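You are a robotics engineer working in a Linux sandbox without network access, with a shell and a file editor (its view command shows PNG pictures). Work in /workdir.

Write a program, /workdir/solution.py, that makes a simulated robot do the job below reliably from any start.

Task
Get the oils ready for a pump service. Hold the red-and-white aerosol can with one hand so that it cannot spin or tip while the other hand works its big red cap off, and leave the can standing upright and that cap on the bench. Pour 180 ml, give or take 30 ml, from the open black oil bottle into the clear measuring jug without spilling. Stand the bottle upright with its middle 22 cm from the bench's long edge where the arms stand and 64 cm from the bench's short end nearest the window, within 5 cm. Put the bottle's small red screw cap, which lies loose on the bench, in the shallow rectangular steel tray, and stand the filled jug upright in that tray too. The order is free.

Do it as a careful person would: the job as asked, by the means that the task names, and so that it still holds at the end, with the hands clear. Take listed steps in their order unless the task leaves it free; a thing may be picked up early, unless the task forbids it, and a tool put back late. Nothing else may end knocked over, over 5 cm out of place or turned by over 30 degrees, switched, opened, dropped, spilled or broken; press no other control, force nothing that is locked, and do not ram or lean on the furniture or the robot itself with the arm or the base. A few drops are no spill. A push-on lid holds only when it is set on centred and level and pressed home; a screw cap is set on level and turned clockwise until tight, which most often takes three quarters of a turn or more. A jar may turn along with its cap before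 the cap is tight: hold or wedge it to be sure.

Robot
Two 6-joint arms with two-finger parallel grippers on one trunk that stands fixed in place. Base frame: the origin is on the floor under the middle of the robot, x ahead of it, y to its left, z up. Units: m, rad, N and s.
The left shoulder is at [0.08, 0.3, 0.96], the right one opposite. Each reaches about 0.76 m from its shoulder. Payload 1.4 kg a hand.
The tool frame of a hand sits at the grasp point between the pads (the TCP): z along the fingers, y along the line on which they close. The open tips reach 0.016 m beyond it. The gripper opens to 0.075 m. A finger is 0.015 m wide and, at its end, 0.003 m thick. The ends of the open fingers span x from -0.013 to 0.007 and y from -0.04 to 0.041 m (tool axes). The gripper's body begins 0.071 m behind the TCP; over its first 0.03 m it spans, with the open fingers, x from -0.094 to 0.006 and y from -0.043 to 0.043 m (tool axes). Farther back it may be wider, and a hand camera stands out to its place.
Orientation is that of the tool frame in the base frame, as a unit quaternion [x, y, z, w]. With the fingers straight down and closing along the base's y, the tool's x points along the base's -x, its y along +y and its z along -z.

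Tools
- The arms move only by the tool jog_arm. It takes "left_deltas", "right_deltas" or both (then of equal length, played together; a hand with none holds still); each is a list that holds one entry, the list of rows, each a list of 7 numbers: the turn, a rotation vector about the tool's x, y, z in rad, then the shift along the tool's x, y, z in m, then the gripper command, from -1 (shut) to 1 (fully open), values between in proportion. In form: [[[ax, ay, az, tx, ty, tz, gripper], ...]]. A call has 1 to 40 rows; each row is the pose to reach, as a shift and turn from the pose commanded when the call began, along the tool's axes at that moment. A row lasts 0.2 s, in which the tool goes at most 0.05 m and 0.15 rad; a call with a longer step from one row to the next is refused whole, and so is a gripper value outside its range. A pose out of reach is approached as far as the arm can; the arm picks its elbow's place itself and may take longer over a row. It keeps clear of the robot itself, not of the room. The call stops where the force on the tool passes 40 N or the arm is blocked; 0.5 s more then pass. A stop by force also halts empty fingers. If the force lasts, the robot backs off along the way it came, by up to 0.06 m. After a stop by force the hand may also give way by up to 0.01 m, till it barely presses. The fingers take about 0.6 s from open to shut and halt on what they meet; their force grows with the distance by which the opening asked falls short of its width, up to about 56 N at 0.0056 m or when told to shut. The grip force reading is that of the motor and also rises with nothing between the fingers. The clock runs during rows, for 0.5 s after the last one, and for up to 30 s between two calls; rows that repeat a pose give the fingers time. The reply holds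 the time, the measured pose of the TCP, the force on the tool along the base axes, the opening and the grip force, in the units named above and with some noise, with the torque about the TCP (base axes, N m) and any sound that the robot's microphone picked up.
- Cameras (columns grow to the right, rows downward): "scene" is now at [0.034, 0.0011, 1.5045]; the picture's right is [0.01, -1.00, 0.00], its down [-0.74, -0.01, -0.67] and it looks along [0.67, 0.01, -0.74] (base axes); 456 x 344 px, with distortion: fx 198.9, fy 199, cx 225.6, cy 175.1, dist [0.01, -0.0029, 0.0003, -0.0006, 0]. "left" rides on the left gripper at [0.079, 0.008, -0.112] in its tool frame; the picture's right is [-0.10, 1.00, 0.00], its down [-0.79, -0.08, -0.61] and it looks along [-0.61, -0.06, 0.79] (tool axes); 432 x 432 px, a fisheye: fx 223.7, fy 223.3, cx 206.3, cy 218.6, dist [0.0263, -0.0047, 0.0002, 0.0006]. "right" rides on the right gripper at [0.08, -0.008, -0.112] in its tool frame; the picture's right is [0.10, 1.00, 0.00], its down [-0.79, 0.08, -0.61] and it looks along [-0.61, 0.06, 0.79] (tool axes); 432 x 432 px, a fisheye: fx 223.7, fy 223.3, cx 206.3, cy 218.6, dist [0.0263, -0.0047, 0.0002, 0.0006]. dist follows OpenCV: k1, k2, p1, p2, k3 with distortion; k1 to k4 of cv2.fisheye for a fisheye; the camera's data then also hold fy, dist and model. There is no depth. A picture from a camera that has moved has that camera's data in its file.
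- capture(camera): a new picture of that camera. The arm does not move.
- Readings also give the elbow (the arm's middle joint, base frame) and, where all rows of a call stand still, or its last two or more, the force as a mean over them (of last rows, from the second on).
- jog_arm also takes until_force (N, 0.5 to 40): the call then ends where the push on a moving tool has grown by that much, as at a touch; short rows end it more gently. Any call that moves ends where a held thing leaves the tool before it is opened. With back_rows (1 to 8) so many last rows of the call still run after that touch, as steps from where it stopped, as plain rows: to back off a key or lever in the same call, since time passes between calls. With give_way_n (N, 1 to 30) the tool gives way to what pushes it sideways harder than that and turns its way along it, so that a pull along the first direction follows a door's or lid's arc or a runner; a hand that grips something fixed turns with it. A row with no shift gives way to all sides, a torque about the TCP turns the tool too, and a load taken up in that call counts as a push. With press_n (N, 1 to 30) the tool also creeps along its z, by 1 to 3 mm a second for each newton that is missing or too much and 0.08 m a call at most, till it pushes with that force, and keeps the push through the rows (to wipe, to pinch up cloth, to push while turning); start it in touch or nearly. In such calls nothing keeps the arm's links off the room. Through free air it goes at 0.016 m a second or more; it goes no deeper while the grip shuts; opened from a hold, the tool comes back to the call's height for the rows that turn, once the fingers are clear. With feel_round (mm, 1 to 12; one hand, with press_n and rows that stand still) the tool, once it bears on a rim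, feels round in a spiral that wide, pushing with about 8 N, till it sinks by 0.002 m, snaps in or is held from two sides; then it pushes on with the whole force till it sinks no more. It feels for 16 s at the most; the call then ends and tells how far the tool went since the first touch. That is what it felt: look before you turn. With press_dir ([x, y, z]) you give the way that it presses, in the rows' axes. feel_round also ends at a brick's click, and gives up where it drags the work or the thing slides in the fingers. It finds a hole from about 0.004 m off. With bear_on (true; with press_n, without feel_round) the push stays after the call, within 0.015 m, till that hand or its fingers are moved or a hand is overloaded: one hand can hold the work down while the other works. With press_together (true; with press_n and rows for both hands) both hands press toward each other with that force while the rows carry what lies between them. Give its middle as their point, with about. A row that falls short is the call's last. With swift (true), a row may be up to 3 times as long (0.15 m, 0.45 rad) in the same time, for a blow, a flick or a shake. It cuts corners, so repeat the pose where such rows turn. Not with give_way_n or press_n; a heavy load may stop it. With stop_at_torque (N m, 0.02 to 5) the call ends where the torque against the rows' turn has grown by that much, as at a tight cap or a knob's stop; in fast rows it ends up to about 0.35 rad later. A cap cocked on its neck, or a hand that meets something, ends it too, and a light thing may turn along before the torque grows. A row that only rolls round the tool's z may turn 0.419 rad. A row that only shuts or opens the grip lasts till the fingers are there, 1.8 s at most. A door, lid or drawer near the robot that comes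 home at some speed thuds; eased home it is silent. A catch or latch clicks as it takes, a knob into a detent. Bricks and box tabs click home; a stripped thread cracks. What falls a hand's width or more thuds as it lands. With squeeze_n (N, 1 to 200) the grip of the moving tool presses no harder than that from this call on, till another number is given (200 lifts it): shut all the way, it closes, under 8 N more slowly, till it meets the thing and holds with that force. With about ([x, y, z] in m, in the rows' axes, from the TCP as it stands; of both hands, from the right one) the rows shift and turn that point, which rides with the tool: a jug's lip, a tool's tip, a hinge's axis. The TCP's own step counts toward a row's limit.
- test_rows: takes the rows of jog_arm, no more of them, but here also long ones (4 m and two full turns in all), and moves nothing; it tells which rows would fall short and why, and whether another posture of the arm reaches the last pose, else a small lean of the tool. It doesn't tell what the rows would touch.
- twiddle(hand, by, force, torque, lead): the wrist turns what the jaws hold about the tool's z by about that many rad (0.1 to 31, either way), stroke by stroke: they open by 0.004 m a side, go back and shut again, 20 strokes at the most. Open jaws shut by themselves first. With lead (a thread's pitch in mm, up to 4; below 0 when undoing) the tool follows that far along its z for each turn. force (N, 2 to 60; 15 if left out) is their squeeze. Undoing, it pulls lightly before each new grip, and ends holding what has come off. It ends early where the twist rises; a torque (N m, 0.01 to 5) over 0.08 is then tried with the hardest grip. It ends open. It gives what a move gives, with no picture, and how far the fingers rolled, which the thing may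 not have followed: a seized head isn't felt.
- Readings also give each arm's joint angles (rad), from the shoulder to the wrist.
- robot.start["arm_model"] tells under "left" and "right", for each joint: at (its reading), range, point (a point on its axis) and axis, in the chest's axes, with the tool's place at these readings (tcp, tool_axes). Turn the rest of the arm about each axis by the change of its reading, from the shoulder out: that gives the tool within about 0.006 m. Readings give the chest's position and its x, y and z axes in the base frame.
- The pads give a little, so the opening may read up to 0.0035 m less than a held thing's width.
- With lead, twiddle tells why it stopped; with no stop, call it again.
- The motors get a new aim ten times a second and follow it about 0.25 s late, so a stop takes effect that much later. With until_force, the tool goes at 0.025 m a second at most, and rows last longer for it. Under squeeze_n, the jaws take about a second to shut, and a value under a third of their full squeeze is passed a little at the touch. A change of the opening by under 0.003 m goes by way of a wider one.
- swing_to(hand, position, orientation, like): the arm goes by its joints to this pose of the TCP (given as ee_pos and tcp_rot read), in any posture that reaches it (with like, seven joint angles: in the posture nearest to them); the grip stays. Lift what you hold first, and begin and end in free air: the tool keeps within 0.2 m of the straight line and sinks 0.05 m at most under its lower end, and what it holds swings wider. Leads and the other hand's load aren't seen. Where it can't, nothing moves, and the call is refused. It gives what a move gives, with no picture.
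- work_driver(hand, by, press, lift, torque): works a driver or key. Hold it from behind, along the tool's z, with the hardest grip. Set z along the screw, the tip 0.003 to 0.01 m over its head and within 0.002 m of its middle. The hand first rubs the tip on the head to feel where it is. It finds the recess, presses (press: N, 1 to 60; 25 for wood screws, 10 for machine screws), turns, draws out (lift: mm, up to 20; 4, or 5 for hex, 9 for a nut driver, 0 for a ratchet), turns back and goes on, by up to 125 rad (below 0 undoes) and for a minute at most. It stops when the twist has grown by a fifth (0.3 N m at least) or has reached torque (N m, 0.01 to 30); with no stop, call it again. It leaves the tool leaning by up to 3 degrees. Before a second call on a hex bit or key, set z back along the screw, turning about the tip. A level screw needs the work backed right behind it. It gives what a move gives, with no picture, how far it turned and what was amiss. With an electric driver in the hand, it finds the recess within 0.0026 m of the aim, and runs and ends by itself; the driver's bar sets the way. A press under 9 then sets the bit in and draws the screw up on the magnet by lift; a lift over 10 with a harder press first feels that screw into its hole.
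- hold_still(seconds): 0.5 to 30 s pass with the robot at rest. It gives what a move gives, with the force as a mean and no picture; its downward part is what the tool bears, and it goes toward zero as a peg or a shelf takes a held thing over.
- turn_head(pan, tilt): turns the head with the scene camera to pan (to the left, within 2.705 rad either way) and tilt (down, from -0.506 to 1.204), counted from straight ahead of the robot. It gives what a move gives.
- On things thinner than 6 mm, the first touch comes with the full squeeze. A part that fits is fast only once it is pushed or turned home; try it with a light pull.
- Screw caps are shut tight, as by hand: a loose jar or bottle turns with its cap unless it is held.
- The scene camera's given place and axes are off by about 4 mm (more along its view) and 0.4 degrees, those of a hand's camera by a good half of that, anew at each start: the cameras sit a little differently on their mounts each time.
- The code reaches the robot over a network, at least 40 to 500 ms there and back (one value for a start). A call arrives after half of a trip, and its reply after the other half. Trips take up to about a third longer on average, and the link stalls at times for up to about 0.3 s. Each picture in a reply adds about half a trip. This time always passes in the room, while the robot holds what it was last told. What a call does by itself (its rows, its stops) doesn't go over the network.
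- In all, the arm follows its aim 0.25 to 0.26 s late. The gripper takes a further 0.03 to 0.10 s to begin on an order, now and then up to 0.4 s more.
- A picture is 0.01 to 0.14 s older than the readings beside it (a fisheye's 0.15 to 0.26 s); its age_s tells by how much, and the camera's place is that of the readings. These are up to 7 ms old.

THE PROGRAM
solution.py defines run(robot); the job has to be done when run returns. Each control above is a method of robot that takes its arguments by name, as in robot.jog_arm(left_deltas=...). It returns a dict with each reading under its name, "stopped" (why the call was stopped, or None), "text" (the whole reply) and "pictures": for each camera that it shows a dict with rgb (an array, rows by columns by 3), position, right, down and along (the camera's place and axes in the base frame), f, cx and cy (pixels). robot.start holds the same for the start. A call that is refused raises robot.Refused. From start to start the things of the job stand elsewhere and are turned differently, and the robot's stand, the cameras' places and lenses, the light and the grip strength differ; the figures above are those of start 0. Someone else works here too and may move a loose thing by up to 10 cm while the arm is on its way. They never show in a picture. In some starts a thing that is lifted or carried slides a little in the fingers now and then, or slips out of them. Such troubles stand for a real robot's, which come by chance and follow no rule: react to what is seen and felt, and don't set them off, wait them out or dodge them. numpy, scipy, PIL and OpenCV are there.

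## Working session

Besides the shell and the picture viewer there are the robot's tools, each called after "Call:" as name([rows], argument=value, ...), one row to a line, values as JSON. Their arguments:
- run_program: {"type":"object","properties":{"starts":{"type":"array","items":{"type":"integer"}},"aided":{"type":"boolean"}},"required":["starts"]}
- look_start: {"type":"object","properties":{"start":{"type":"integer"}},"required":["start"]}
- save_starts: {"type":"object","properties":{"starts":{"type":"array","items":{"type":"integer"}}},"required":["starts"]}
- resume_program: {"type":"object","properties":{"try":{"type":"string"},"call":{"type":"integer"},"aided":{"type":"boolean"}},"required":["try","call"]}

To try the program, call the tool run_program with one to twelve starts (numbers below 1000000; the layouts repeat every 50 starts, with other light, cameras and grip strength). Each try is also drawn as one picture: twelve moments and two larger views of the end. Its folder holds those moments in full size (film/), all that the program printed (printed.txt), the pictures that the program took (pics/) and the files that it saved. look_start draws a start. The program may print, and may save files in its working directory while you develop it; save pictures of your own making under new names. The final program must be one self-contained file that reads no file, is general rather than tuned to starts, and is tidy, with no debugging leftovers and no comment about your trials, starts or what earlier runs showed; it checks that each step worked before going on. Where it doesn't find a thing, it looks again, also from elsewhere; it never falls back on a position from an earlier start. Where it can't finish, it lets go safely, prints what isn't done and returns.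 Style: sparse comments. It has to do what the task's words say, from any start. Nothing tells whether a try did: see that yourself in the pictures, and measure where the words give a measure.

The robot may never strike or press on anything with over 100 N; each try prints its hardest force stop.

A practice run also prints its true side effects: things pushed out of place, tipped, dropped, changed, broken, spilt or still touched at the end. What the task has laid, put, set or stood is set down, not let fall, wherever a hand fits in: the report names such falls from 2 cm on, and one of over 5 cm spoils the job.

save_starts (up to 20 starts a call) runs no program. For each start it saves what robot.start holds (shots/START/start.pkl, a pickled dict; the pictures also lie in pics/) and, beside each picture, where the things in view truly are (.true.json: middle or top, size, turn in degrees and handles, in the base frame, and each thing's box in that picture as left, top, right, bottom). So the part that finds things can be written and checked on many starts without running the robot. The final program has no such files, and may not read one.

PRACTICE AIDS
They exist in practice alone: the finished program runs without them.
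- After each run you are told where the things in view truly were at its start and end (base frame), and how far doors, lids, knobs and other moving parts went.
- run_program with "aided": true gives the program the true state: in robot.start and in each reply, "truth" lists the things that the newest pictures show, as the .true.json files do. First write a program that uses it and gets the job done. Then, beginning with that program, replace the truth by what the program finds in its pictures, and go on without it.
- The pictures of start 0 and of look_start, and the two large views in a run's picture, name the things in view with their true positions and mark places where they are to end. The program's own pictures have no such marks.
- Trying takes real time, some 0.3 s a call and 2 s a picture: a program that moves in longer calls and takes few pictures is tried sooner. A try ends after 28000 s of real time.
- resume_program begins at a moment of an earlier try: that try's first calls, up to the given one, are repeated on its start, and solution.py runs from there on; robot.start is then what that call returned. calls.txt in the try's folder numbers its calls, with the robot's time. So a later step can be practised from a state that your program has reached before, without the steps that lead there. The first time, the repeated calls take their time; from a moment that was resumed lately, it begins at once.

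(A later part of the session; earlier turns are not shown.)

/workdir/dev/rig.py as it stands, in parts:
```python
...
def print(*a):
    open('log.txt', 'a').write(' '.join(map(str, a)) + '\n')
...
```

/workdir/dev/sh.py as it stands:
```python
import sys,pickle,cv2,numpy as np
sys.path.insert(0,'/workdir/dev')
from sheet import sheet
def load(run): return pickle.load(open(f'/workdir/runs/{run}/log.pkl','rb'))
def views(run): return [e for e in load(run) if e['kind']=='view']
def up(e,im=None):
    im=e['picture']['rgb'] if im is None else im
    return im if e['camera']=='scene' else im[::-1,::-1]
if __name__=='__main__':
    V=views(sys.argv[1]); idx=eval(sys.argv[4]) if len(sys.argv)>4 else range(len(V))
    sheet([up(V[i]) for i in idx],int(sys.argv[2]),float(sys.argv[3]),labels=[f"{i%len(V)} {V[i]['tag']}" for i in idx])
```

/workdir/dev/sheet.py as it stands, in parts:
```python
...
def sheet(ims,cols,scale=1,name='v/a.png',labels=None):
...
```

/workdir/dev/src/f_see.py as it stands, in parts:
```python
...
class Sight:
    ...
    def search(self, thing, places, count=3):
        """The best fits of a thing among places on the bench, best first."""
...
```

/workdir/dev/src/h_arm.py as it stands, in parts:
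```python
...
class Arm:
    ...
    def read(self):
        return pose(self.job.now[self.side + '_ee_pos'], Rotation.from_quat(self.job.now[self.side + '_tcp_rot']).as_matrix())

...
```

```bash
cd /workdir && export OMP_NUM_THREADS=1 OPENBLAS_NUM_THREADS=1; grep -v '   ~' runs/014_start1/log.txt | awk '/^view 40 /,/^view 54 /' | cut -c1-130 | grep -vE "^   (tray|open can|big cap|can) "; python dev/ov.py 014_start1 4 0.95 "[40,41,42,44,45,46,47,48,49,50,51,52]" both
```

```text
view 40 right reach.confirm
   bottle 0.40/1.00<-2 1 -2 -2d> shift [2.4 5.0 -2.2] trust 1
view 41 right reach.confirm
   far 0.33/1.00<-7 5 -2 7d>
   bottle 0.33/1.00<-7 5 -2 7d> shift [-4.6 3.9 0.0] trust 1
closed bottle 0.058
view 42 right pick.close (bottle [3.8 -0.1 -0.3] tilt 1)
pour plan 0.1031 (1.44 -1) [401.6 314.7 903.1] -1.309
overlook -1.309 0.27 0.8
view 43 left line_up.review (bottle [4.4 -0.6 -1.0] tilt 1)
   match 0.1803
   match 0.1799
register failed
   far 0.27/1.00<-9 -7 0>
   small cap 0.27/1.00<-9 -7 0> shift [-4.0 -2.9 0.0] trust 0
   jug 0.45/1.00<-12 -5 1 0d> shift [-2.7 -4.1 0.0] trust 1
view 44 scene line_up.review (bottle [4.4 0.4 0.0] tilt 1)
   far 0.27/1.00<-6 -2 0>
   small cap 0.60/1.00<-7 -2 0> shift [-1.7 2.6 0.0] trust 0
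review
view 45 left pour.line_up (bottle [1.1 -2.5 -8.4] tilt 2)
   far 0.28/0.95<-19 -2 1 4d>
from the post 0.18/0.97<-52 65 1 4d> [8.3 -4.8 0.0]
overlook -1 0.38 0.5
view 46 left seen.review (bottle [1.1 -3.1 -9.0] tilt 3)
   match 0.1317
   match 0.1245
register failed
   far 0.43/1.00<-12 4 1 4d>
   jug 0.43/1.00<-12 4 1 4d> shift [48.1 -65.5 0.0] trust 1
review jug:moved
pour plan 0.09738 (1.178 -1) [489.0 250.5 903.1] -1.571
overlook -1.371 0.27 0.8
view 47 left line_up.review (bottle [1.0 -3.0 -8.9] tilt 3)
   match 0.1946
   match 0.1941
register failed
   far 0.17/0.86<-9 -12 0>
   far 0.12/1.00<-8 -5 0>
   small cap 0.12/1.00<-8 -5 0> shift [-2.8 -0.8 0.0] trust 0
   jug 0.47/0.99<-10 -5 1 0d> shift [1.8 -9.5 0.0] trust 1
view 48 scene line_up.review (bottle [1.0 -3.0 -8.9] tilt 3)
review small cap:missing
overlook -1.7 0.32 0.8
view 49 left seen.review (bottle [1.1 -2.7 -9.3] tilt 3)
   match 0.1748
   match 0.1747
register failed
   far 0.23/1.00<-11 -13 0>
   far 0.12/1.00<-9 -7 0>
   small cap 0.12/1.00<-9 -7 0> shift [-3.6 -3.1 0.0] trust 1
   jug 0.51/0.97<-12 -8 1 0d> shift [-1.9 -2.8 0.0] trust 0
review small cap:missing
view 50 scene clear_doubts.locate (bottle [0.8 -3.5 -8.8] tilt 3)
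candidates small cap 0.00/0.00<-91 -570 0> 0.00/0.00<-91 -538 0> 0.00/0.00<-91 -506 0> 0.00/0.00<-91 -474 0>
NOT FOUND small cap
pour plan 0.09269 (1.178 -1) [490.8 241.0 903.1] -1.571
overlook -1.371 0.27 0.8
view 51 left line_up.review (bottle [0.9 -3.4 -8.7] tilt 3)
   match 0.2042
register [0.2 2.9 3.4 0.4 0.3 0.2]
   far 0.18/0.87<-9 -8 0>
   far 0.10/1.00<-8 -1 0>
   small cap 0.10/1.00<-8 -1 0> shift [-2.9 3.0 0.0] trust 0.5
   jug 0.53/1.00<-11 -3 1 0d> shift [-0.8 2.4 0.0] trust 1
view 52 scene line_up.review (bottle [1.2 -3.1 -8.6] tilt 3)
review small cap:missing
overlook -1.7 0.32 0.8
view 53 left seen.review (bottle [1.2 -3.1 -8.3] tilt 3)
   match 0.167
   match 0.1669
register failed
   far 0.23/1.00<-10 -8 0>
   far 0.11/1.00<-12 -23 0>
   small cap 0.11/1.00<-12 -23 0> shift [-6.7 -18.9 0.0] trust 1
   jug 0.50/0.96<-12 -5 1 0d> shift [-1.3 -2.3 0.0] trust 0
review small cap:missing
view 54 scene clear_doubts.locate (bottle [1.3 -3.0 -9.2] tilt 3)
```

View /workdir/v/a.png

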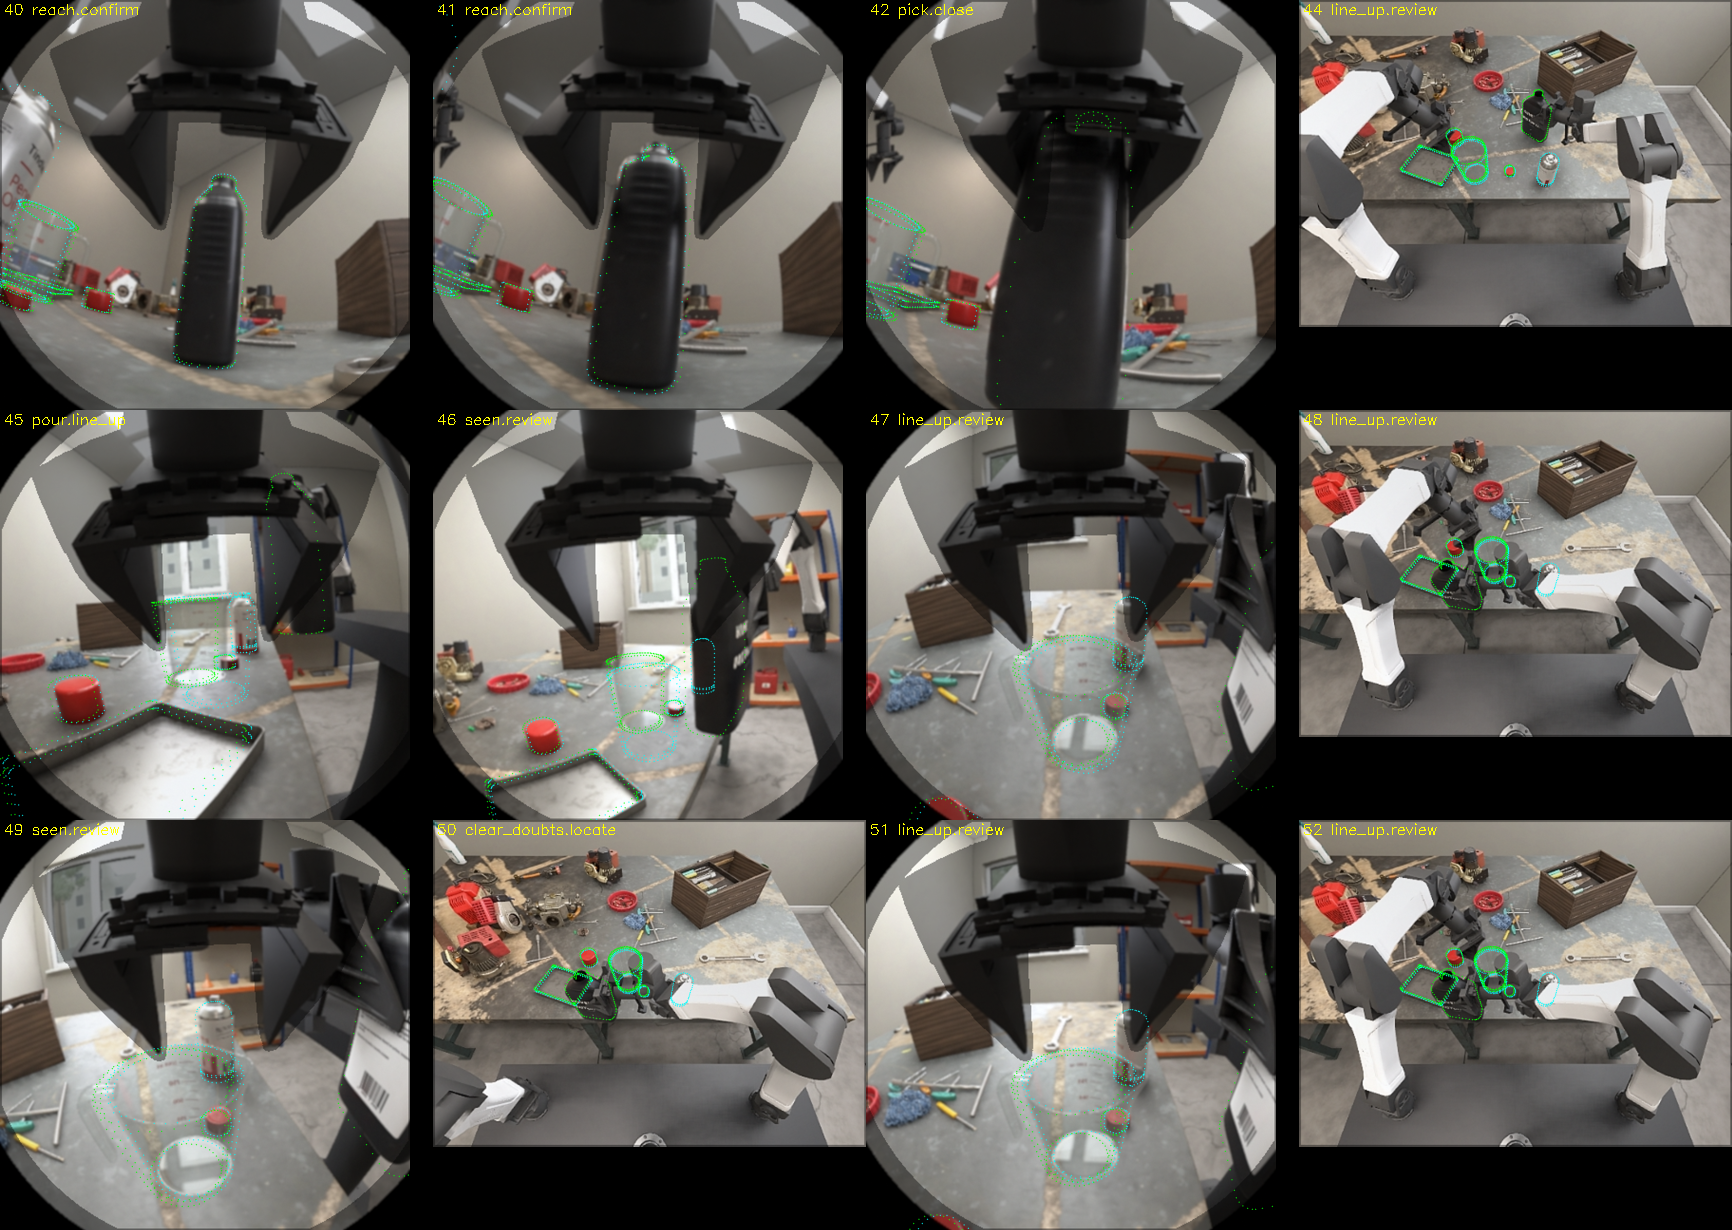

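```bash
cd /workdir && export OMP_NUM_THREADS=1 OPENBLAS_NUM_THREADS=1; awk '/^view 139 /,/^view 158 /' runs/014_start1/log.txt | cut -c1-150 | grep -vE "^   (tray|open can|big cap|can|bottle|match|far) |travel.follow|overlook.wait|settle.wait|^register"; python dev/ov.py 014_start1 4 0.95 "[143,144,145,146,149,150,151,152,153,154,155,156]" both
```

```text
view 139 right stand_bottle.place (bottle [4.8 1.0 0.2] tilt 1)
   ~ r jaws.wait 1144 [554.2 -145.4 895.2] e [-0.2 -0.7 -4.4 -0.5 0.9 -0.2] F (-1 0.3 0.1) w 0.0751  
   ~ r let_go.slide 1147 [504.0 -232.8 885.9] e [-0.0 0.2 4.9 0.1 -0.3 0.6] F (3.3 0.5 -2.2) w 0.0751  
view 140 right stand_bottle.place
== stow_cap
overlook 0 0.32 0.8
view 141 left seen.review
   small cap 0.57/1.00<-8 -4 0> shift [-2.5 0.0 0.0] trust 1
   jug 0.53/0.82<-12 -2 1 4d> shift [0.7 -0.5 0.0] trust 0.5
review
grip small cap 0.012 None
grip small cap 0.008 None
TROUBLE no room to take the small cap (attempt stow_cap pick)
== stow_cap
grip small cap 0.008 None
grip small cap 0.004 None
TROUBLE no room to take the small cap (attempt stow_cap pick)
== stow_cap
grip small cap 0.004 None
grip small cap 0 None
TROUBLE no room to take the small cap (attempt stow_cap pick)
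== stow_cap
grip small cap 0 None
grip small cap -0.00101 (right 21)
overlook 0.7163 0.38 0.65
view 142 right reach.review
   small cap 0.57/1.00<-7 4 0> shift [1.2 7.8 0.0] trust 1
   jug 0.36/0.80<-9 2 1 4d> shift [3.0 4.3 0.0] trust 0.5
view 143 scene reach.review
review
   ~ r reach.wait 1194 [430.8 8.0 870.0] e [0.6 -0.3 0.0 0.2 -0.0 -0.0] F (-0.1 0.6 1.7) w 0.065  
view 144 right reach.confirm
   small cap 0.57/1.00<-8 2 2> shift [-1.2 -1.9 2.0] trust 1
   ~ r reach.slide 1196 [429.7 6.2 868.9] e [0.4 -0.4 3.0 0.4 -0.2 0.0] F (6.8 4.9 -0.8) w 0.065  
   ~ r reach.slide 1198 [434.7 13.3 833.6] e [0.5 -1.0 -0.1 0.0 0.1 -0.2] F (-0.5 -0.4 1.6) w 0.065  
   ~ r reach.wait 1198 [434.6 13.3 833.6] e [0.6 -1.0 -0.1 0.2 0.0 -0.2] F (-0.3 -1.4 1.7) w 0.065  
view 145 right reach.confirm
   small cap 0.60/1.00<-9 5 1> shift [-1.1 3.8 -1.1] trust 1
   ~ r reach.slide 1200 [447.8 29.5 817.7] e [-9.6 -8.0 -16.8 -2.3 2.7 -0.1] F (-3.2 -4.4 5.9) w 0.065  
   ~ r jaws.wait 1203 [444.6 28.0 809.8] e [-6.4 -6.5 -8.9 -1.7 1.7 -0.1] F (-3.1 -3.2 5.2) w 0.0362  
closed small cap 0.0362
   ~ r close.slide 1205 [442.1 25.9 812.2] e [2.3 3.7 7.4 1.0 -0.9 0.4] F (1.5 0.6 -0.4) w 0.0362  
   ~ r close.slide 1207 [433.6 20.6 818.6] e [10.8 9.0 21.0 2.7 -3.0 0.1] F (-0.3 -0.4 -3.9) w 0.0358  
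view 146 right pick.close (small cap [7.1 -5.6 -3.6] tilt 3)
place small cap -0.005788 [398.7 -237.1 780.0]
view 147 right place.review (small cap [9.8 -4.0 2.8] tilt 2)
view 148 scene place.review (small cap [9.8 -4.0 2.8] tilt 2)
   jug 0.50/1.00<-11 -1 1 4d> shift [12.8 10.4 0.0] trust 0
review
   ~ r place.slide 1224 [401.8 -232.2 820.7] e [-1.1 -0.1 -0.1 0.1 0.1 -0.0] F (0.5 -0.9 2.9) w 0.0358  
   ~ r place.slide 1225 [401.3 -231.7 806.0] e [-0.6 -0.6 -0.3 -0.0 0.3 -0.0] F (-0.3 -0.6 3.4) w 0.0358  
   ~ r place.wait 1227 [401.6 -232.7 806.2] e [-0.9 0.4 -0.5 0.1 0.3 0.1] F (2.2 -0.8 2.3) w 0.0358  
view 149 right stow_cap.place (small cap [10.3 -3.5 2.5] tilt 1)
   ~ r jaws.wait 1229 [399.7 -232.6 804.0] e [1.0 0.3 1.6 0.0 -0.3 0.0] F (-1.6 -0.1 1.9) w 0.0653  
   ~ r let_go.slide 1231 [394.4 -246.9 875.4] e [0.6 0.8 0.3 0.2 -0.2 0.1] F (1.7 0.2 -3.4) w 0.0653  
view 150 right stow_cap.place
overlook 0 0.27 0.8
view 151 left seen.review
   jug 0.25/0.89<-22 4 1 4d> shift [1.8 15.7 0.0] trust 0.5
review
grip small cap 0.01084 (left 126)
overlook -0.5236 0.32 0.65
view 152 left reach.review
   small cap 0.51/1.00<-0 -14 0> shift [11.0 -16.7 0.0] trust 1
view 153 scene reach.review
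review
   ~ l reach.wait 1270 [382.6 -223.1 825.4] e [7.3 -15.9 43.3 -5.4 -2.7 -0.2] F (1.3 -2.7 -1.8) w 0.065  
view 154 left reach.confirm
   small cap 0.49/1.00<-1 -10 3> shift [-0.6 3.9 3.0] trust 1
   ~ l reach.slide 1272 [385.6 -227.6 846.4] e [6.3 -12.3 26.6 -3.6 -1.7 -0.2] F (-2.6 3.8 1.1) w 0.065  
   ~ l reach.slide 1274 [393.6 -232.0 810.6] e [5.5 -12.0 23.9 -3.2 -1.4 -0.4] F (-1 2.4 1.4) w 0.065  
   ~ l reach.wait 1278 [389.3 -228.3 801.8] e [9.7 -15.7 32.6 -4.5 -2.7 0.1] F (0.1 -1.2 7.5) w 0.0649  
view 155 left reach.confirm
   small cap 0.46/0.85<-4 -10 0> shift [-2.8 0.3 -2.6] trust 1
   ~ l reach.slide 1280 [389.4 -228.6 800.0] e [12.7 -18.5 0.4 -4.8 -2.7 0.7] F (-2.8 2.4 17.3) w 0.065  
   ~ l jaws.wait 1283 [383.6 -239.2 798.3] e [18.5 -7.9 2.1 -3.5 -1.9 2.1] F (-4.8 3.7 20) w 0.038  
closed small cap 0.038
   ~ l close.slide 1286 [421.1 -299.6 919.8] e [-37.1 62.9 -113.0 18.2 9.7 -0.3] F (-1 -0.2 0.7) w 0.038  
   ~ l close.slide 1287 [415.9 -289.3 910.6] e [-31.9 52.6 -83.7 14.9 8.2 -0.5] F (1 -2.2 -1.8) w 0.038  
STOP stopped in row 4 (left hand): the held thing left the tool; the commanded pose is now the measured one clock: 1289.4
left_ee_pos: [0.3914, -0.2634, 0.8756]
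left_tcp_rot: [0.246, 0.874, -0.125, 0.4]
left_force: [-0.4, 1.6, -0.6]
left_wrist_torque: [-0.02, -0.03, -0.02]
left_grip_width: 0.0001
left_grasp_force: 44.8
left_joint angles: [1.114, 1.164, 0.0, 0.628, 0.562, 1.97, 0.398]
left_elbow: [0.1736, 
TROUBLE the left arm was stopped: stopped in row 4 (left hand): the held thing left the tool; the commanded pose is now the measured one (attempt stow
   ~ l jaws.wait 1291 [390.9 -248.3 856.3] e [0.1 -1.3 3.5 -0.2 -0.2 -0.0] F (-0.1 -0.4 -0.6) w 0.0649  thud, thud
HEARD thud, thud
   ~ l let_go.slide 1293 [375.4 -235.9 924.5] e [0.3 -1.2 4.1 -0.3 -0.2 -0.1] F (3 -6.7 -1.1) w 0.0649  
== stow_cap
overlook 0 0.27 0.8
view 156 right seen.review
   small cap 0.00/1.00<400 1660 771> shift [0.0 0.3 0.0] trust 1
review small cap:missing
overlook 1.3 0.27 0.8
view 157 right seen.review
   small cap 0.00/1.00<400 1660 771> shift [0.0 0.3 0.0] trust 1
review small cap:missing
view 158 scene clear_doubts.locate
```

View /workdir/v/a.png

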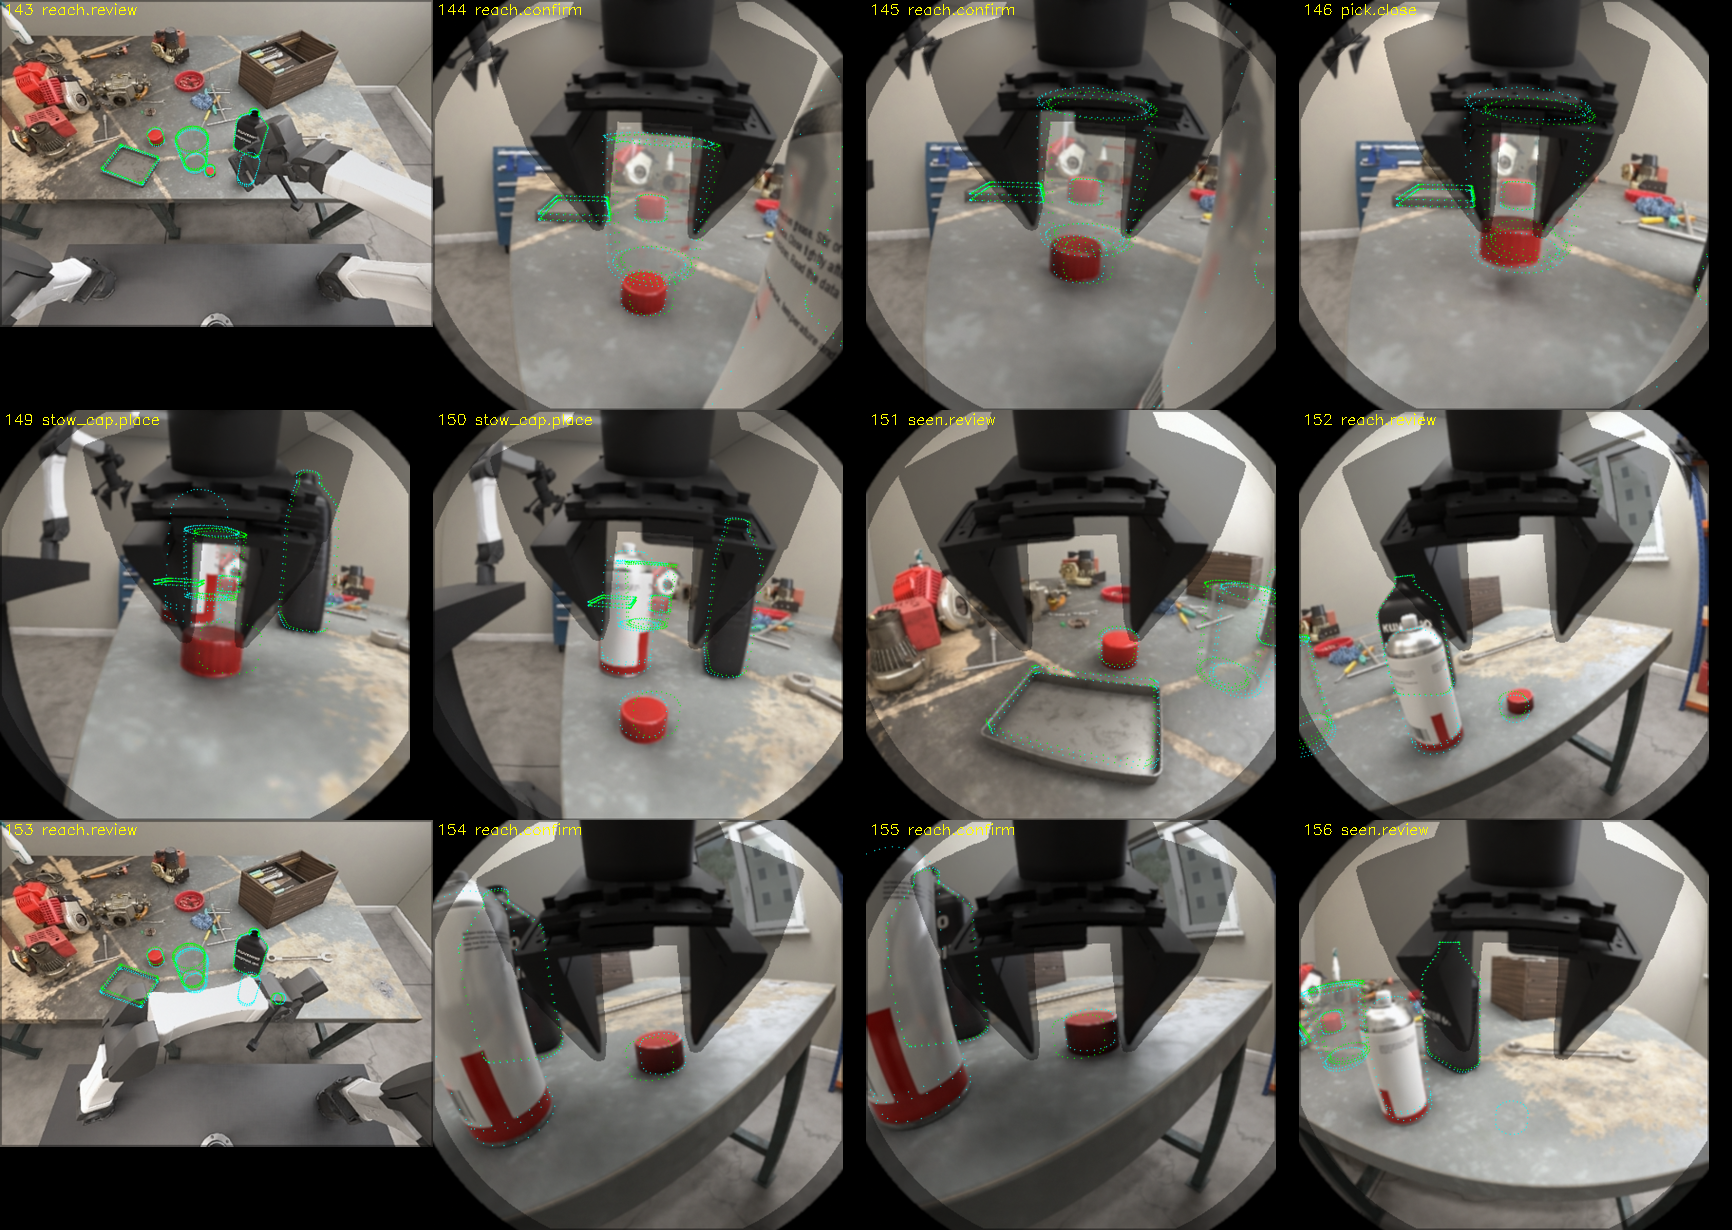

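```bash
cd /workdir && export OMP_NUM_THREADS=1 OPENBLAS_NUM_THREADS=1; cat dev/src/b_kin.py; python - <<'E'
exec(open('/workdir/dev/lib.py').read())
import pickle
np.set_printoptions(precision=3,suppress=True,linewidth=200)
L=pickle.load(open('runs/014_start1/log.pkl','rb'))
for e in L:
    if e['kind']=='move' and 1255<e['clock']<1290 and e['side']=='left':
        print(e['clock'],e['who'][-2:],e['commands'][-1],e['q']-e['commands'][-1],e['force'])
E
```

```text
# ---------------------------------------------------------------- the arms

UPPER, FORE, KINK, WRIST = 0.264, 0.2522, 0.240, 0.0736
TCP_FROM_WRIST = np.array([0.044, 0., 0.167])
BASE = {'left': np.array([0.06, 0.3, 0.96]), 'right': np.array([0.06, -0.3, 0.96])}
LOW = np.array([-2.58, -1.53, 0.245, -1.535, -1.535, -2.059])
HIGH = np.array([2.58, 2.05, 3.05, 1.535, 1.535, 2.059])
STIFFNESS = np.array([80, 80, 80, 20, 10, 10])
OPEN = 0.075
CAMERA_ON_HAND = np.array([0.08, 0., -0.112])


def chain(side, q):
    """The joints' places and axes, and the tool's pose."""
    A = turn(2, q[..., 0])
    upper, fore, B = (A @ turn(1, a) for a in (q[..., 1], q[..., 1] + q[..., 2] - KINK, q[..., 1:4].sum(-1)))
    shoulder = BASE[side] + 0.02 * A[..., 0]
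    elbow = shoulder + UPPER * upper[..., 2]
    pitch = elbow + FORE * fore[..., 2]
    wrist = pitch + WRIST * B[..., 2]
    R = B @ turn(0, q[..., 4]) @ turn(2, q[..., 5])
    places = np.stack([BASE[side] + 0 * wrist, shoulder, elbow, pitch, wrist, wrist], -2)
    axes = np.stack([A[..., 2], A[..., 1], A[..., 1], A[..., 1], B[..., 0], R[..., 2]], -2)
    return places, axes, pose(wrist + R @ TCP_FROM_WRIST, R)


def fk(side, q):
    return chain(side, np.asarray(q, float))[2]


def ik(side, T):
    """Joint angles for tool poses; out of reach, the elbow comes out beyond its range."""
    R = T[..., :3, :3]
    wrist = T[..., :3, 3] - R @ TCP_FROM_WRIST - BASE[side]
    swing = bearing(wrist)
    M = turn(2, -swing) @ R
    yaw = -np.arcsin(np.clip(M[..., 1, 2], -1, 1))
    pitch = wrap(np.arctan2(M[..., 0, 2], M[..., 2, 2]) - 2) + 2
    N = turn(0, -yaw) @ turn(1, -pitch) @ M
    r = np.hypot(wrist[..., 0], wrist[..., 1]) - 0.02 - WRIST * np.sin(pitch)
    h = wrist[..., 2] - WRIST * np.cos(pitch)
    c = np.clip((r * r + h * h - UPPER ** 2 - FORE ** 2) / (2 * UPPER * FORE), -1, 1)
    bend = np.arccos(c)
    shoulder = np.arctan2(r, h) - np.arctan2(FORE * np.sin(bend), UPPER + FORE * c)
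    return np.stack([swing, shoulder, bend + KINK, pitch - shoulder - bend - KINK, yaw, bearing(N[..., 0])], -1)


def slack(q):
    """How far the nearest joint is from the end of its useful range."""
    return np.minimum(q - LOW - [0, 0, 0.25, 0, 0, 0], HIGH - q).min(-1)


def sag(side, q, point):
    """How far the joints yield to each newton that hangs at a point."""
    places, axes, _ = chain(side, q)
    return -np.cross(axes, point[..., None, :] - places)[..., 2] / STIFFNESS


def finger(width, sign):
    rows = ((0.014, -0.008, 0.003), (0., -0.019, 0.007), (-0.02, -0.037, 0.012), (-0.04, -0.055, 0.018), (-0.055, -0.093, 0.024), (-0.071, -0.094, 0.024))
    return np.array([(x, sign * (width / 2 + y), z) for z, top, thick in rows
                     for x in np.linspace(0.007, top, 2 + int(-top / 0.022)) for y in (0, thick)])


def palm(width):
    half = max(0.043, width / 2 + 0.024)
    return grid(np.linspace(-0.094, 0.008, 5), np.linspace(-half, half, 5), [-0.071, -0.105])


def hand_balls(width):
    """Spheres (x, y, z, radius) in the tool frame that outline a hand and its camera."""
    points = np.vstack([finger(width, 1), finger(width, -1), palm(width)])
    balls = [(-0.044, 0, -0.13, 0.031), (-0.044, 0, -0.17, 0.033), (0.08, 0, -0.123, 0.021), (0.035, 0, -0.125, 0.02), (0, 0, -0.125, 0.02)]
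    return np.vstack([np.c_[points, np.zeros(len(points))], balls])


def arm_balls(side, q, hand):
    """Centres and radii of spheres that outline the arm, with the given ones on its tool."""
    places, axes, T = chain(side, q)
    shoulder, elbow, pitch, wrist = (places[..., i, :] for i in (1, 2, 3, 4))
    knee = pitch - 0.245 * (turn(2, q[..., 0]) @ turn(1, q[..., 1] + q[..., 2]))[..., 2]
    back = -axes[..., 4, :]
    links = [shoulder + (elbow - shoulder) * t for t in (0.4, 0.7, 1)] + [knee + (pitch - knee) * t for t in (0.05, 0.3, 0.5, 0.68, 0.85, 1)]
    links += [wrist + 0.06 * back, pitch + 0.045 * back]
    return np.concatenate([np.stack(links, -2), apply(T, hand[:, :3])], -2), np.r_[[0.055] * 5, [0.042] * 6, hand[:, 3]]


def hand_solids(width):
    """Convex parts of a hand, in the tool frame, as its own camera sees them."""
    body = grid([-0.15, -0.01], [-0.035, 0.035], [-0.1, -0.2])
    return [finger(width, 1), finger(width, -1), palm(width), body]


def arm_solids(side, q, width):
    centres, radii = arm_balls(side, q, hand_balls(width)[-5:])
    corners = grid(*[[-1, 0, 1]] * 3)[np.arange(27) != 13]
    corners = 1.15 * corners / np.linalg.norm(corners, axis=1, keepdims=True)
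    return list(centres[:, None] + radii[:, None, None] * corners) + [apply(fk(side, q), part) for part in hand_solids(width)[:3]]

1257.8 ['travel', 'follow'] [-1.23   0.615  1.201  0.646 -0.472 -0.499] [ 0.003  0.012 -0.002  0.004  0.002  0.004] [0.3, 2.9, -0.8]
1258.7 ['overlook', 'wait'] [-1.23   0.615  1.201  0.646 -0.472 -0.499] [ 0.003  0.011 -0.002  0.004  0.002  0.004] [1.5, -3.4, 0.0]
1266.3 ['travel', 'follow'] [-1.106  1.334  0.245  0.875 -0.394 -0.387] [-0.004 -0.059  0.118 -0.057 -0.005 -0.003] [-2.0, 4.2, 0.2]
1267.4 ['settle', 'wait'] [-1.104  1.382  0.245  0.924 -0.394 -0.388] [-0.005 -0.048  0.074 -0.038 -0.    -0.003] [-1.3, 3.3, 0.5]
1268.5 ['settle', 'wait'] [-1.103  1.372  0.245  0.906 -0.399 -0.388] [-0.005 -0.044  0.074 -0.031  0.001 -0.002] [-1.8, 1.7, 0.3]
1269.6 ['settle', 'wait'] [-1.103  1.366  0.245  0.898 -0.4   -0.389] [-0.004 -0.028  0.084 -0.038 -0.    -0.003] [2.6, -6.6, -3.3]
1270.5 ['reach', 'wait'] [-1.103  1.366  0.245  0.898 -0.4   -0.389] [-0.004 -0.036  0.111 -0.049 -0.002 -0.003] [1.3, -2.7, -1.8]
1271.9 ['reach', 'slide'] [-1.101  1.352  0.245  0.905 -0.399 -0.387] [-0.006 -0.033  0.063 -0.033 -0.003 -0.004] [-2.6, 3.8, 1.1]
1273.6 ['reach', 'slide'] [-1.093  1.435  0.245  0.815 -0.394 -0.38 ] [-0.006 -0.076  0.129 -0.061 -0.007 -0.005] [-1.0, 2.4, 1.4]
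1274.7 ['settle', 'wait'] [-1.093  1.468  0.245  0.859 -0.386 -0.377] [-0.005 -0.082  0.093 -0.068 -0.003 -0.005] [-3.2, 5.2, 3.2]
1275.8 ['settle', 'wait'] [-1.094  1.473  0.245  0.864 -0.39  -0.377] [-0.004 -0.107  0.134 -0.097  0.001 -0.005] [-0.2, -2.0, 4.4]
1277.0 ['settle', 'wait'] [-1.095  1.499  0.245  0.894 -0.394 -0.377] [-0.004 -0.12   0.108 -0.111  0.008 -0.005] [0.5, -2.8, 7.8]
1277.9 ['reach', 'wait'] [-1.095  1.499  0.245  0.894 -0.394 -0.377] [-0.004 -0.111  0.092 -0.102  0.006 -0.007] [0.1, -1.2, 7.5]
1279.9 ['reach', 'slide'] [-1.093  1.565  0.245  0.827 -0.393 -0.375] [-0.006 -0.141  0.024 -0.002  0.008  0.003] [-2.8, 2.4, 17.3]
1281.0 ['settle', 'wait'] [-1.09   1.598  0.245  0.73  -0.4   -0.383] [-0.01  -0.21   0.103  0.046  0.009  0.017] [-5.3, 5.0, 22.0]
1282.8 ['jaws', 'wait'] [-1.09   1.598  0.245  0.73  -0.4   -0.383] [-0.024 -0.21   0.117  0.01   0.02   0.018] [-4.8, 3.7, 20.0]
1285.5 ['close', 'slide'] [-1.11   1.328  0.245  0.512 -0.412 -0.4  ] [-0.001 -0.013  0.014 -0.016  0.004  0.006] [-1.0, -0.2, 0.7]
1286.8 ['close', 'slide'] [-1.11   1.302  0.245  0.575 -0.412 -0.4  ] [-0.002 -0.023  0.079 -0.045 -0.     0.004] [1.0, -2.2, -1.8]
1287.9 ['settle', 'wait'] [-1.114  1.206  0.34   0.608 -0.403 -0.401] [ 0.001 -0.001  0.007  0.002 -0.     0.005] [1.6, -3.5, -1.1]
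1289.4 ['settle', 'wait'] [-1.117  1.185  0.675  0.562 -0.403 -0.402] [ 0.003 -0.024 -0.04  -0.005  0.003  0.005] [-0.4, 1.6, -0.6]
```

```bash
cd /workdir && cat dev/fake.py; for r in 014_start0 013_start2 013_start0; do grep -A0 "settle.wait" runs/$r/log.txt | python -c "
import sys,re,numpy as np
e=[np.linalg.norm([float(x) for x in re.search(r' e \[(.*?)\]',l).group(1).split()[:3]]) for l in sys.stdin]
print(len(e),np.round(np.sort(e)[-8:],1))"; done
```

```text
import sys,os,pickle,time; sys.path.insert(0,'/workdir/dev')
from lay import things
D='/tmp/fake'+(sys.argv[2] if len(sys.argv)>2 else ''); os.makedirs(D,exist_ok=True); os.chdir(D)
exec(open('/workdir/solution.py').read())
class Fake:
    def __init__(s,n):
        s.start=pickle.load(open(f'/workdir/shots/{n}/start.pkl','rb')); s.now=dict(s.start); s.T=things(n); s.first=True
        s.cmd={k:pose(s.now[k+'_ee_pos'],Rotation.from_quat(s.now[k+'_tcp_rot']).as_matrix()) for k in SIDES}
    def jog_arm(s,**kw):
        for k in SIDES:
            if k+'_deltas' in kw:
                rows=np.array(kw[k+'_deltas'][0]); T=s.cmd[k]=s.cmd[k]@pose(rows[-1,3:6],rot(rows[-1,:3])); q=ik(k,T); m=-1 if k=='left' else 1
                s.now=dict(s.now,clock=s.now['clock']+.2*len(rows)+.5,stopped=None)
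                s.now[k+'_ee_pos']=T[:3,3]; s.now[k+'_tcp_rot']=Rotation.from_matrix(T[:3,:3]).as_quat(); s.now[k+'_joint angles']=[m*q[0],q[1],0,q[2],q[3],m*q[4]+np.pi/2,m*q[5]]
                s.now[k+'_grip_width']=max((rows[-1,6]+1)/2*.075,W[k])
        return s.now
    class Refused(Exception): pass
    def turn_head(s,**k): return s.now
    def hold_still(s,**k): return s.now
    def capture(s,camera):
        r=dict(pictures=s.start['pictures'],truth=s.T if s.first else []); s.first=False; return r
W={'left':0,'right':0}
for k in WEIGHT: WEIGHT[k]=0
ML_WEIGHT=0
def about(s):
    s.scene=s.snap(); s.edge,s.end=TRUTH['edge'],TRUTH['end']; s.goal=np.array([s.edge+.22,s.end+.64,BENCH_Z])
    s.things={k:Thing(k,np.r_[t[:2],BENCH_Z],t[3]*(k in('bottle','jug','tray')),0,True) for k,t in TRUTH.items() if k in('can','bottle','jug','tray','small cap')}
Job.look_about=about
def review(s,arm,focus=None,head=True):
    if focus: focus.sure=True
    return True
Job.review=review; Job.confirm=lambda *a:True
Calibration.count=lambda s,side:4
Job.bench_map=lambda s:(np.zeros(PLANE.shape[:2],'f4'),0)
Job.track=lambda s,sight,t,lift=0:Find(t,.5,1)
def spot(s,a,can): W[a.side]=.065; return can
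Job.spot_cap=spot
c0=Job.close
def close(s,a,n,g,k): W[a.side]=g.width; c0(s,a,n,g,k)
Job.close=close
l0=Job.let_go
def let_go(s,a): W[a.side]=0; l0(s,a)
Job.let_go=let_go
def oil_depth(v,at,most): return min(most-.016+.003,.0245)
_print=print
for n in eval(sys.argv[1]):
    open('log.txt','w'); TRUTH.clear(); LOG.clear(); t=time.time(); r=Fake(n); W.update(left=0,right=0); out=[]
    print=lambda *a:out.append(a[0])
    plain_run(r)
    L=[l.split() for l in open('log.txt')]
    num=lambda l:[1000*float(x) for x in l[1:4] if x.replace('.','').replace('-','').isdigit()][0]
    _print(n,'%.0fs'%(time.time()-t),'%.0f'%r.now['clock'],' '.join('!'+'_'.join(l[1:7]) if l[0]=='TROUBLE' else f"{l[0][0]}{l[1][:3]}:{num(l):.0f}" for l in L if l[0] in('grip','place','meet','TROUBLE') or l[:2]==['pour','plan']),*out[:-1],flush=True)Traceback (most recent call last):
  File "<string>", line 3, in <module>
    e=[np.linalg.norm([float(x) for x in re.search(r' e \[(.*?)\]',l).group(1).split()[:3]]) for l in sys.stdin]
                                         ^^^^^^^^^^^^^^^^^^^^^^^^^^^^^^^^^^
AttributeError: 'NoneType' object has no attribute 'group'
Traceback (most recent call last):
  File "<string>", line 3, in <module>
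    e=[np.linalg.norm([float(x) for x in re.search(r' e \[(.*?)\]',l).group(1).split()[:3]]) for l in sys.stdin]
                                         ^^^^^^^^^^^^^^^^^^^^^^^^^^^^^^^^^^
AttributeError: 'NoneType' object has no attribute 'group'
Traceback (most recent call last):
  File "<string>", line 3, in <module>
    e=[np.linalg.norm([float(x) for x in re.search(r' e \[(.*?)\]',l).group(1).split()[:3]]) for l in sys.stdin]
                                         ^^^^^^^^^^^^^^^^^^^^^^^^^^^^^^^^^^
AttributeError: 'NoneType' object has no attribute 'group'
```

```bash
cd /workdir && export OMP_NUM_THREADS=1 OPENBLAS_NUM_THREADS=1; for r in 0 1; do awk '/^meet/,/^place open/' runs/014_start$r/log.txt | cut -c1-135 | grep -v "travel.follow"; done; python - <<'E'
exec(open('/workdir/dev/lib.py').read())
ims=[];lab=[]
for r in ('014_start0','014_start1'):
    for i,e in enumerate(views(r)):
        if 'pull_cap' in e['tag']: ims.append(up(e,e['picture']['rgb'])); lab.append('%d %s'%(i,e['tag']))
sheet(ims,4,0.95,labels=lab)
E
```

```text
meet 0.026 [380.0 40.0 870.0] 0.3
   ~ r settle.wait 154.1 [376.8 66.2 964.4] e [2.5 0.3 4.0 0.2 -0.4 -0.5] F (-3.3 -3 -3.2) w 0.0649  
   ~ r settle.wait 155.1 [378.5 66.8 966.4] e [0.7 -0.3 2.0 0.2 -0.2 -0.2] F (-4.2 -1.9 -3.7) w 0.0649  
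   ~ l settle.wait 164.8 [373.7 179.9 987.4] e [1.2 -0.2 2.6 -0.3 -0.5 0.2] F (-3.1 -0.5 -0.8) w 0.0748  
   ~ l settle.wait 165.7 [374.7 178.9 988.5] e [0.2 0.7 1.5 0.2 -0.3 -0.0] F (-2 0.1 -1.3) w 0.0748  
   ~ l settle.wait 166.7 [374.9 179.2 988.7] e [0.1 0.5 1.3 0.2 -0.3 -0.0] F (-1.1 -0.3 -1.4) w 0.0748  
   ~ l spot_cap.wait 167.5 [375.0 179.1 988.8] e [-0.1 0.6 1.2 0.2 -0.3 -0.0] F (-0.7 0.2 -0.2) w 0.0748  
view 17 left pull_cap.spot_cap (can [-2.1 3.4 -0.1] tilt 18)
cap seen 0.4865 1 [-7.6 -6.7 1.3]
   ~ l pull_cap.slide 169.6 [370.8 128.5 1013.4] e [-2.0 1.6 -8.7 0.2 1.5 0.1] F (3.6 1.6 0.2) w 0.0748  
   ~ l settle.wait 170.6 [368.6 129.7 1009.1] e [0.2 0.3 -4.4 0.2 0.9 -0.1] F (1 0.4 1.6) w 0.0748  
   ~ l settle.wait 171.5 [368.5 130.4 1004.2] e [0.3 -0.4 0.5 0.2 -0.1 -0.1] F (-0.3 -1.1 2.9) w 0.0748  
   ~ l spot_cap.wait 172.3 [368.3 129.9 1004.2] e [0.5 0.1 0.5 0.2 -0.1 -0.1] F (-0.6 -0.8 0.5) w 0.0748  
view 18 left pull_cap.spot_cap (can [-1.3 3.3 -0.3] tilt 18)
cap seen 0.4269 1 [2.2 3.6 -0.3]
   ~ l pull_cap.slide 174.2 [370.4 91.5 1009.7] e [2.0 -0.8 8.1 -0.3 -1.5 0.1] F (-0.4 0.6 -0.5) w 0.0748  
   ~ l settle.wait 175.2 [373.4 90.3 1017.5] e [-1.0 0.4 0.3 0.2 0.2 -0.2] F (0.9 0.3 -1.1) w 0.0748  
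view 19 left uncap.pull_cap (can [-1.4 3.2 -0.4] tilt 18)
   ~ l jaws.wait 176.8 [373.4 90.3 1017.6] e [-1.0 0.4 0.2 0.2 0.2 -0.2] F (-0.3 0.9 0.4) w 0.0651  
closed big cap 0.0651
   ~ l pull_cap.slide 178.8 [374.7 100.2 1046.5] e [-2.5 -0.5 0.0 -0.4 0.2 -0.5] F (-1 -0.9 -3.7) w 0.0651  pop
HEARD pop
   ~ r pull_cap.slide 180.4 [382.8 61.5 953.0] e [-3.4 -1.6 -5.7 -0.4 0.2 0.4] F (2 2.3 0.1) w 0.065  
   ~ l pull_cap.slide 182.4 [374.0 109.2 1077.8] e [-2.0 -0.6 -2.7 -0.1 0.7 -0.3] F (-5.4 -2.5 -3.3) w 0.0651  
view 20 left uncap.pull_cap (big cap [1.6 7.0 -0.1] tilt 18) (open can [-2.1 4.2 0.4] tilt 18)
   ~ l pull_cap.slide 184.5 [370.6 193.7 1049.7] e [-1.5 0.8 -1.5 0.2 -0.0 -0.1] F (-4.1 -3.2 -2.6) w 0.0648  
place open can 0.04 [528.6 -367.0 780.0]
meet 0.03185 [380.0 -80.0 870.0] 0.15
   ~ l settle.wait 153.6 [395.7 38.0 1011.4] e [-0.8 0.7 -0.7 0.2 0.3 0.1] F (-2.5 1 -0.6) w 0.0748  
   ~ l spot_cap.wait 154.5 [395.7 38.0 1011.4] e [-0.8 0.7 -0.7 0.2 0.3 0.1] F (-1.9 1.2 -0.5) w 0.0748  
view 17 left pull_cap.spot_cap (can [1.7 -4.3 -16.8] tilt 10)
cap seen 0.3718 1 [2.8 6.5 -12.4]
   ~ l pull_cap.slide 156.6 [390.6 0.5 1007.5] e [1.6 0.6 -2.5 0.5 -0.2 0.3] F (-0.4 0.9 1.4) w 0.0748  
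   ~ l settle.wait 157.7 [392.7 1.3 1001.7] e [-0.6 -0.2 3.4 -0.3 -0.1 -0.0] F (-4.1 2.2 -0.7) w 0.0748  
   ~ l settle.wait 158.9 [391.5 1.8 1001.8] e [0.6 -0.6 3.2 -0.4 -0.4 0.0] F (1.1 0.6 -0.8) w 0.0748  
   ~ l settle.wait 160 [393.0 1.0 1002.5] e [-0.9 0.1 2.5 -0.3 -0.1 -0.0] F (0.6 -0.1 -0.4) w 0.0748  
   ~ l spot_cap.wait 160.9 [393.0 0.9 1002.5] e [-0.9 0.2 2.5 -0.3 -0.1 -0.0] F (0.3 0.8 -0.7) w 0.0748  
view 18 left pull_cap.spot_cap (can [1.5 -4.6 -16.4] tilt 10)
cap seen 0.3814 1 [-8.1 -26.2 -2.0]
   ~ l pull_cap.slide 163.8 [378.8 -63.7 1013.0] e [-0.3 -5.5 -3.2 -0.4 -0.2 -0.5] F (-5 5.1 -1.1) w 0.0748  
   ~ l settle.wait 164.9 [379.3 -65.9 1012.1] e [-0.8 -3.3 -2.3 -0.2 -0.2 -0.4] F (-2.8 7.9 -0.3) w 0.0748  
view 19 left uncap.pull_cap (can [1.9 -4.1 -16.5] tilt 10)
   ~ l jaws.wait 166.9 [380.6 -66.9 1011.4] e [-2.2 -2.4 -1.6 -0.4 0.3 -0.7] F (-2.7 4.2 1.7) w 0.0647  
closed big cap 0.0647
   ~ l pull_cap.slide 169 [381.5 -67.1 1033.6] e [-2.3 2.4 5.8 -0.6 0.1 -0.3] F (-0.6 0.2 -1.7) w 0.0663  pop
HEARD pop
   ~ r pull_cap.slide 170.7 [380.1 -68.8 950.9] e [1.0 -1.4 -0.7 -0.2 -0.3 -0.4] F (-0.8 0.3 -0.2) w 0.0653  
   ~ l pull_cap.slide 172.8 [378.7 -64.7 1067.3] e [1.1 4.4 1.8 0.2 0.2 0.5] F (-3.6 1.1 -3.1) w 0.0645  
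view 20 left uncap.pull_cap (big cap [4.3 9.3 -5.4] tilt 10) (open can [0.3 -2.1 -15.9] tilt 9)
   ~ l pull_cap.slide 175.1 [390.0 23.9 1052.5] e [1.0 4.1 2.9 -0.1 -0.1 0.6] F (-2.3 -0.5 -2.4) w 0.0645  
place open can 0.03722 [414.7 -121.6 780.0]
```

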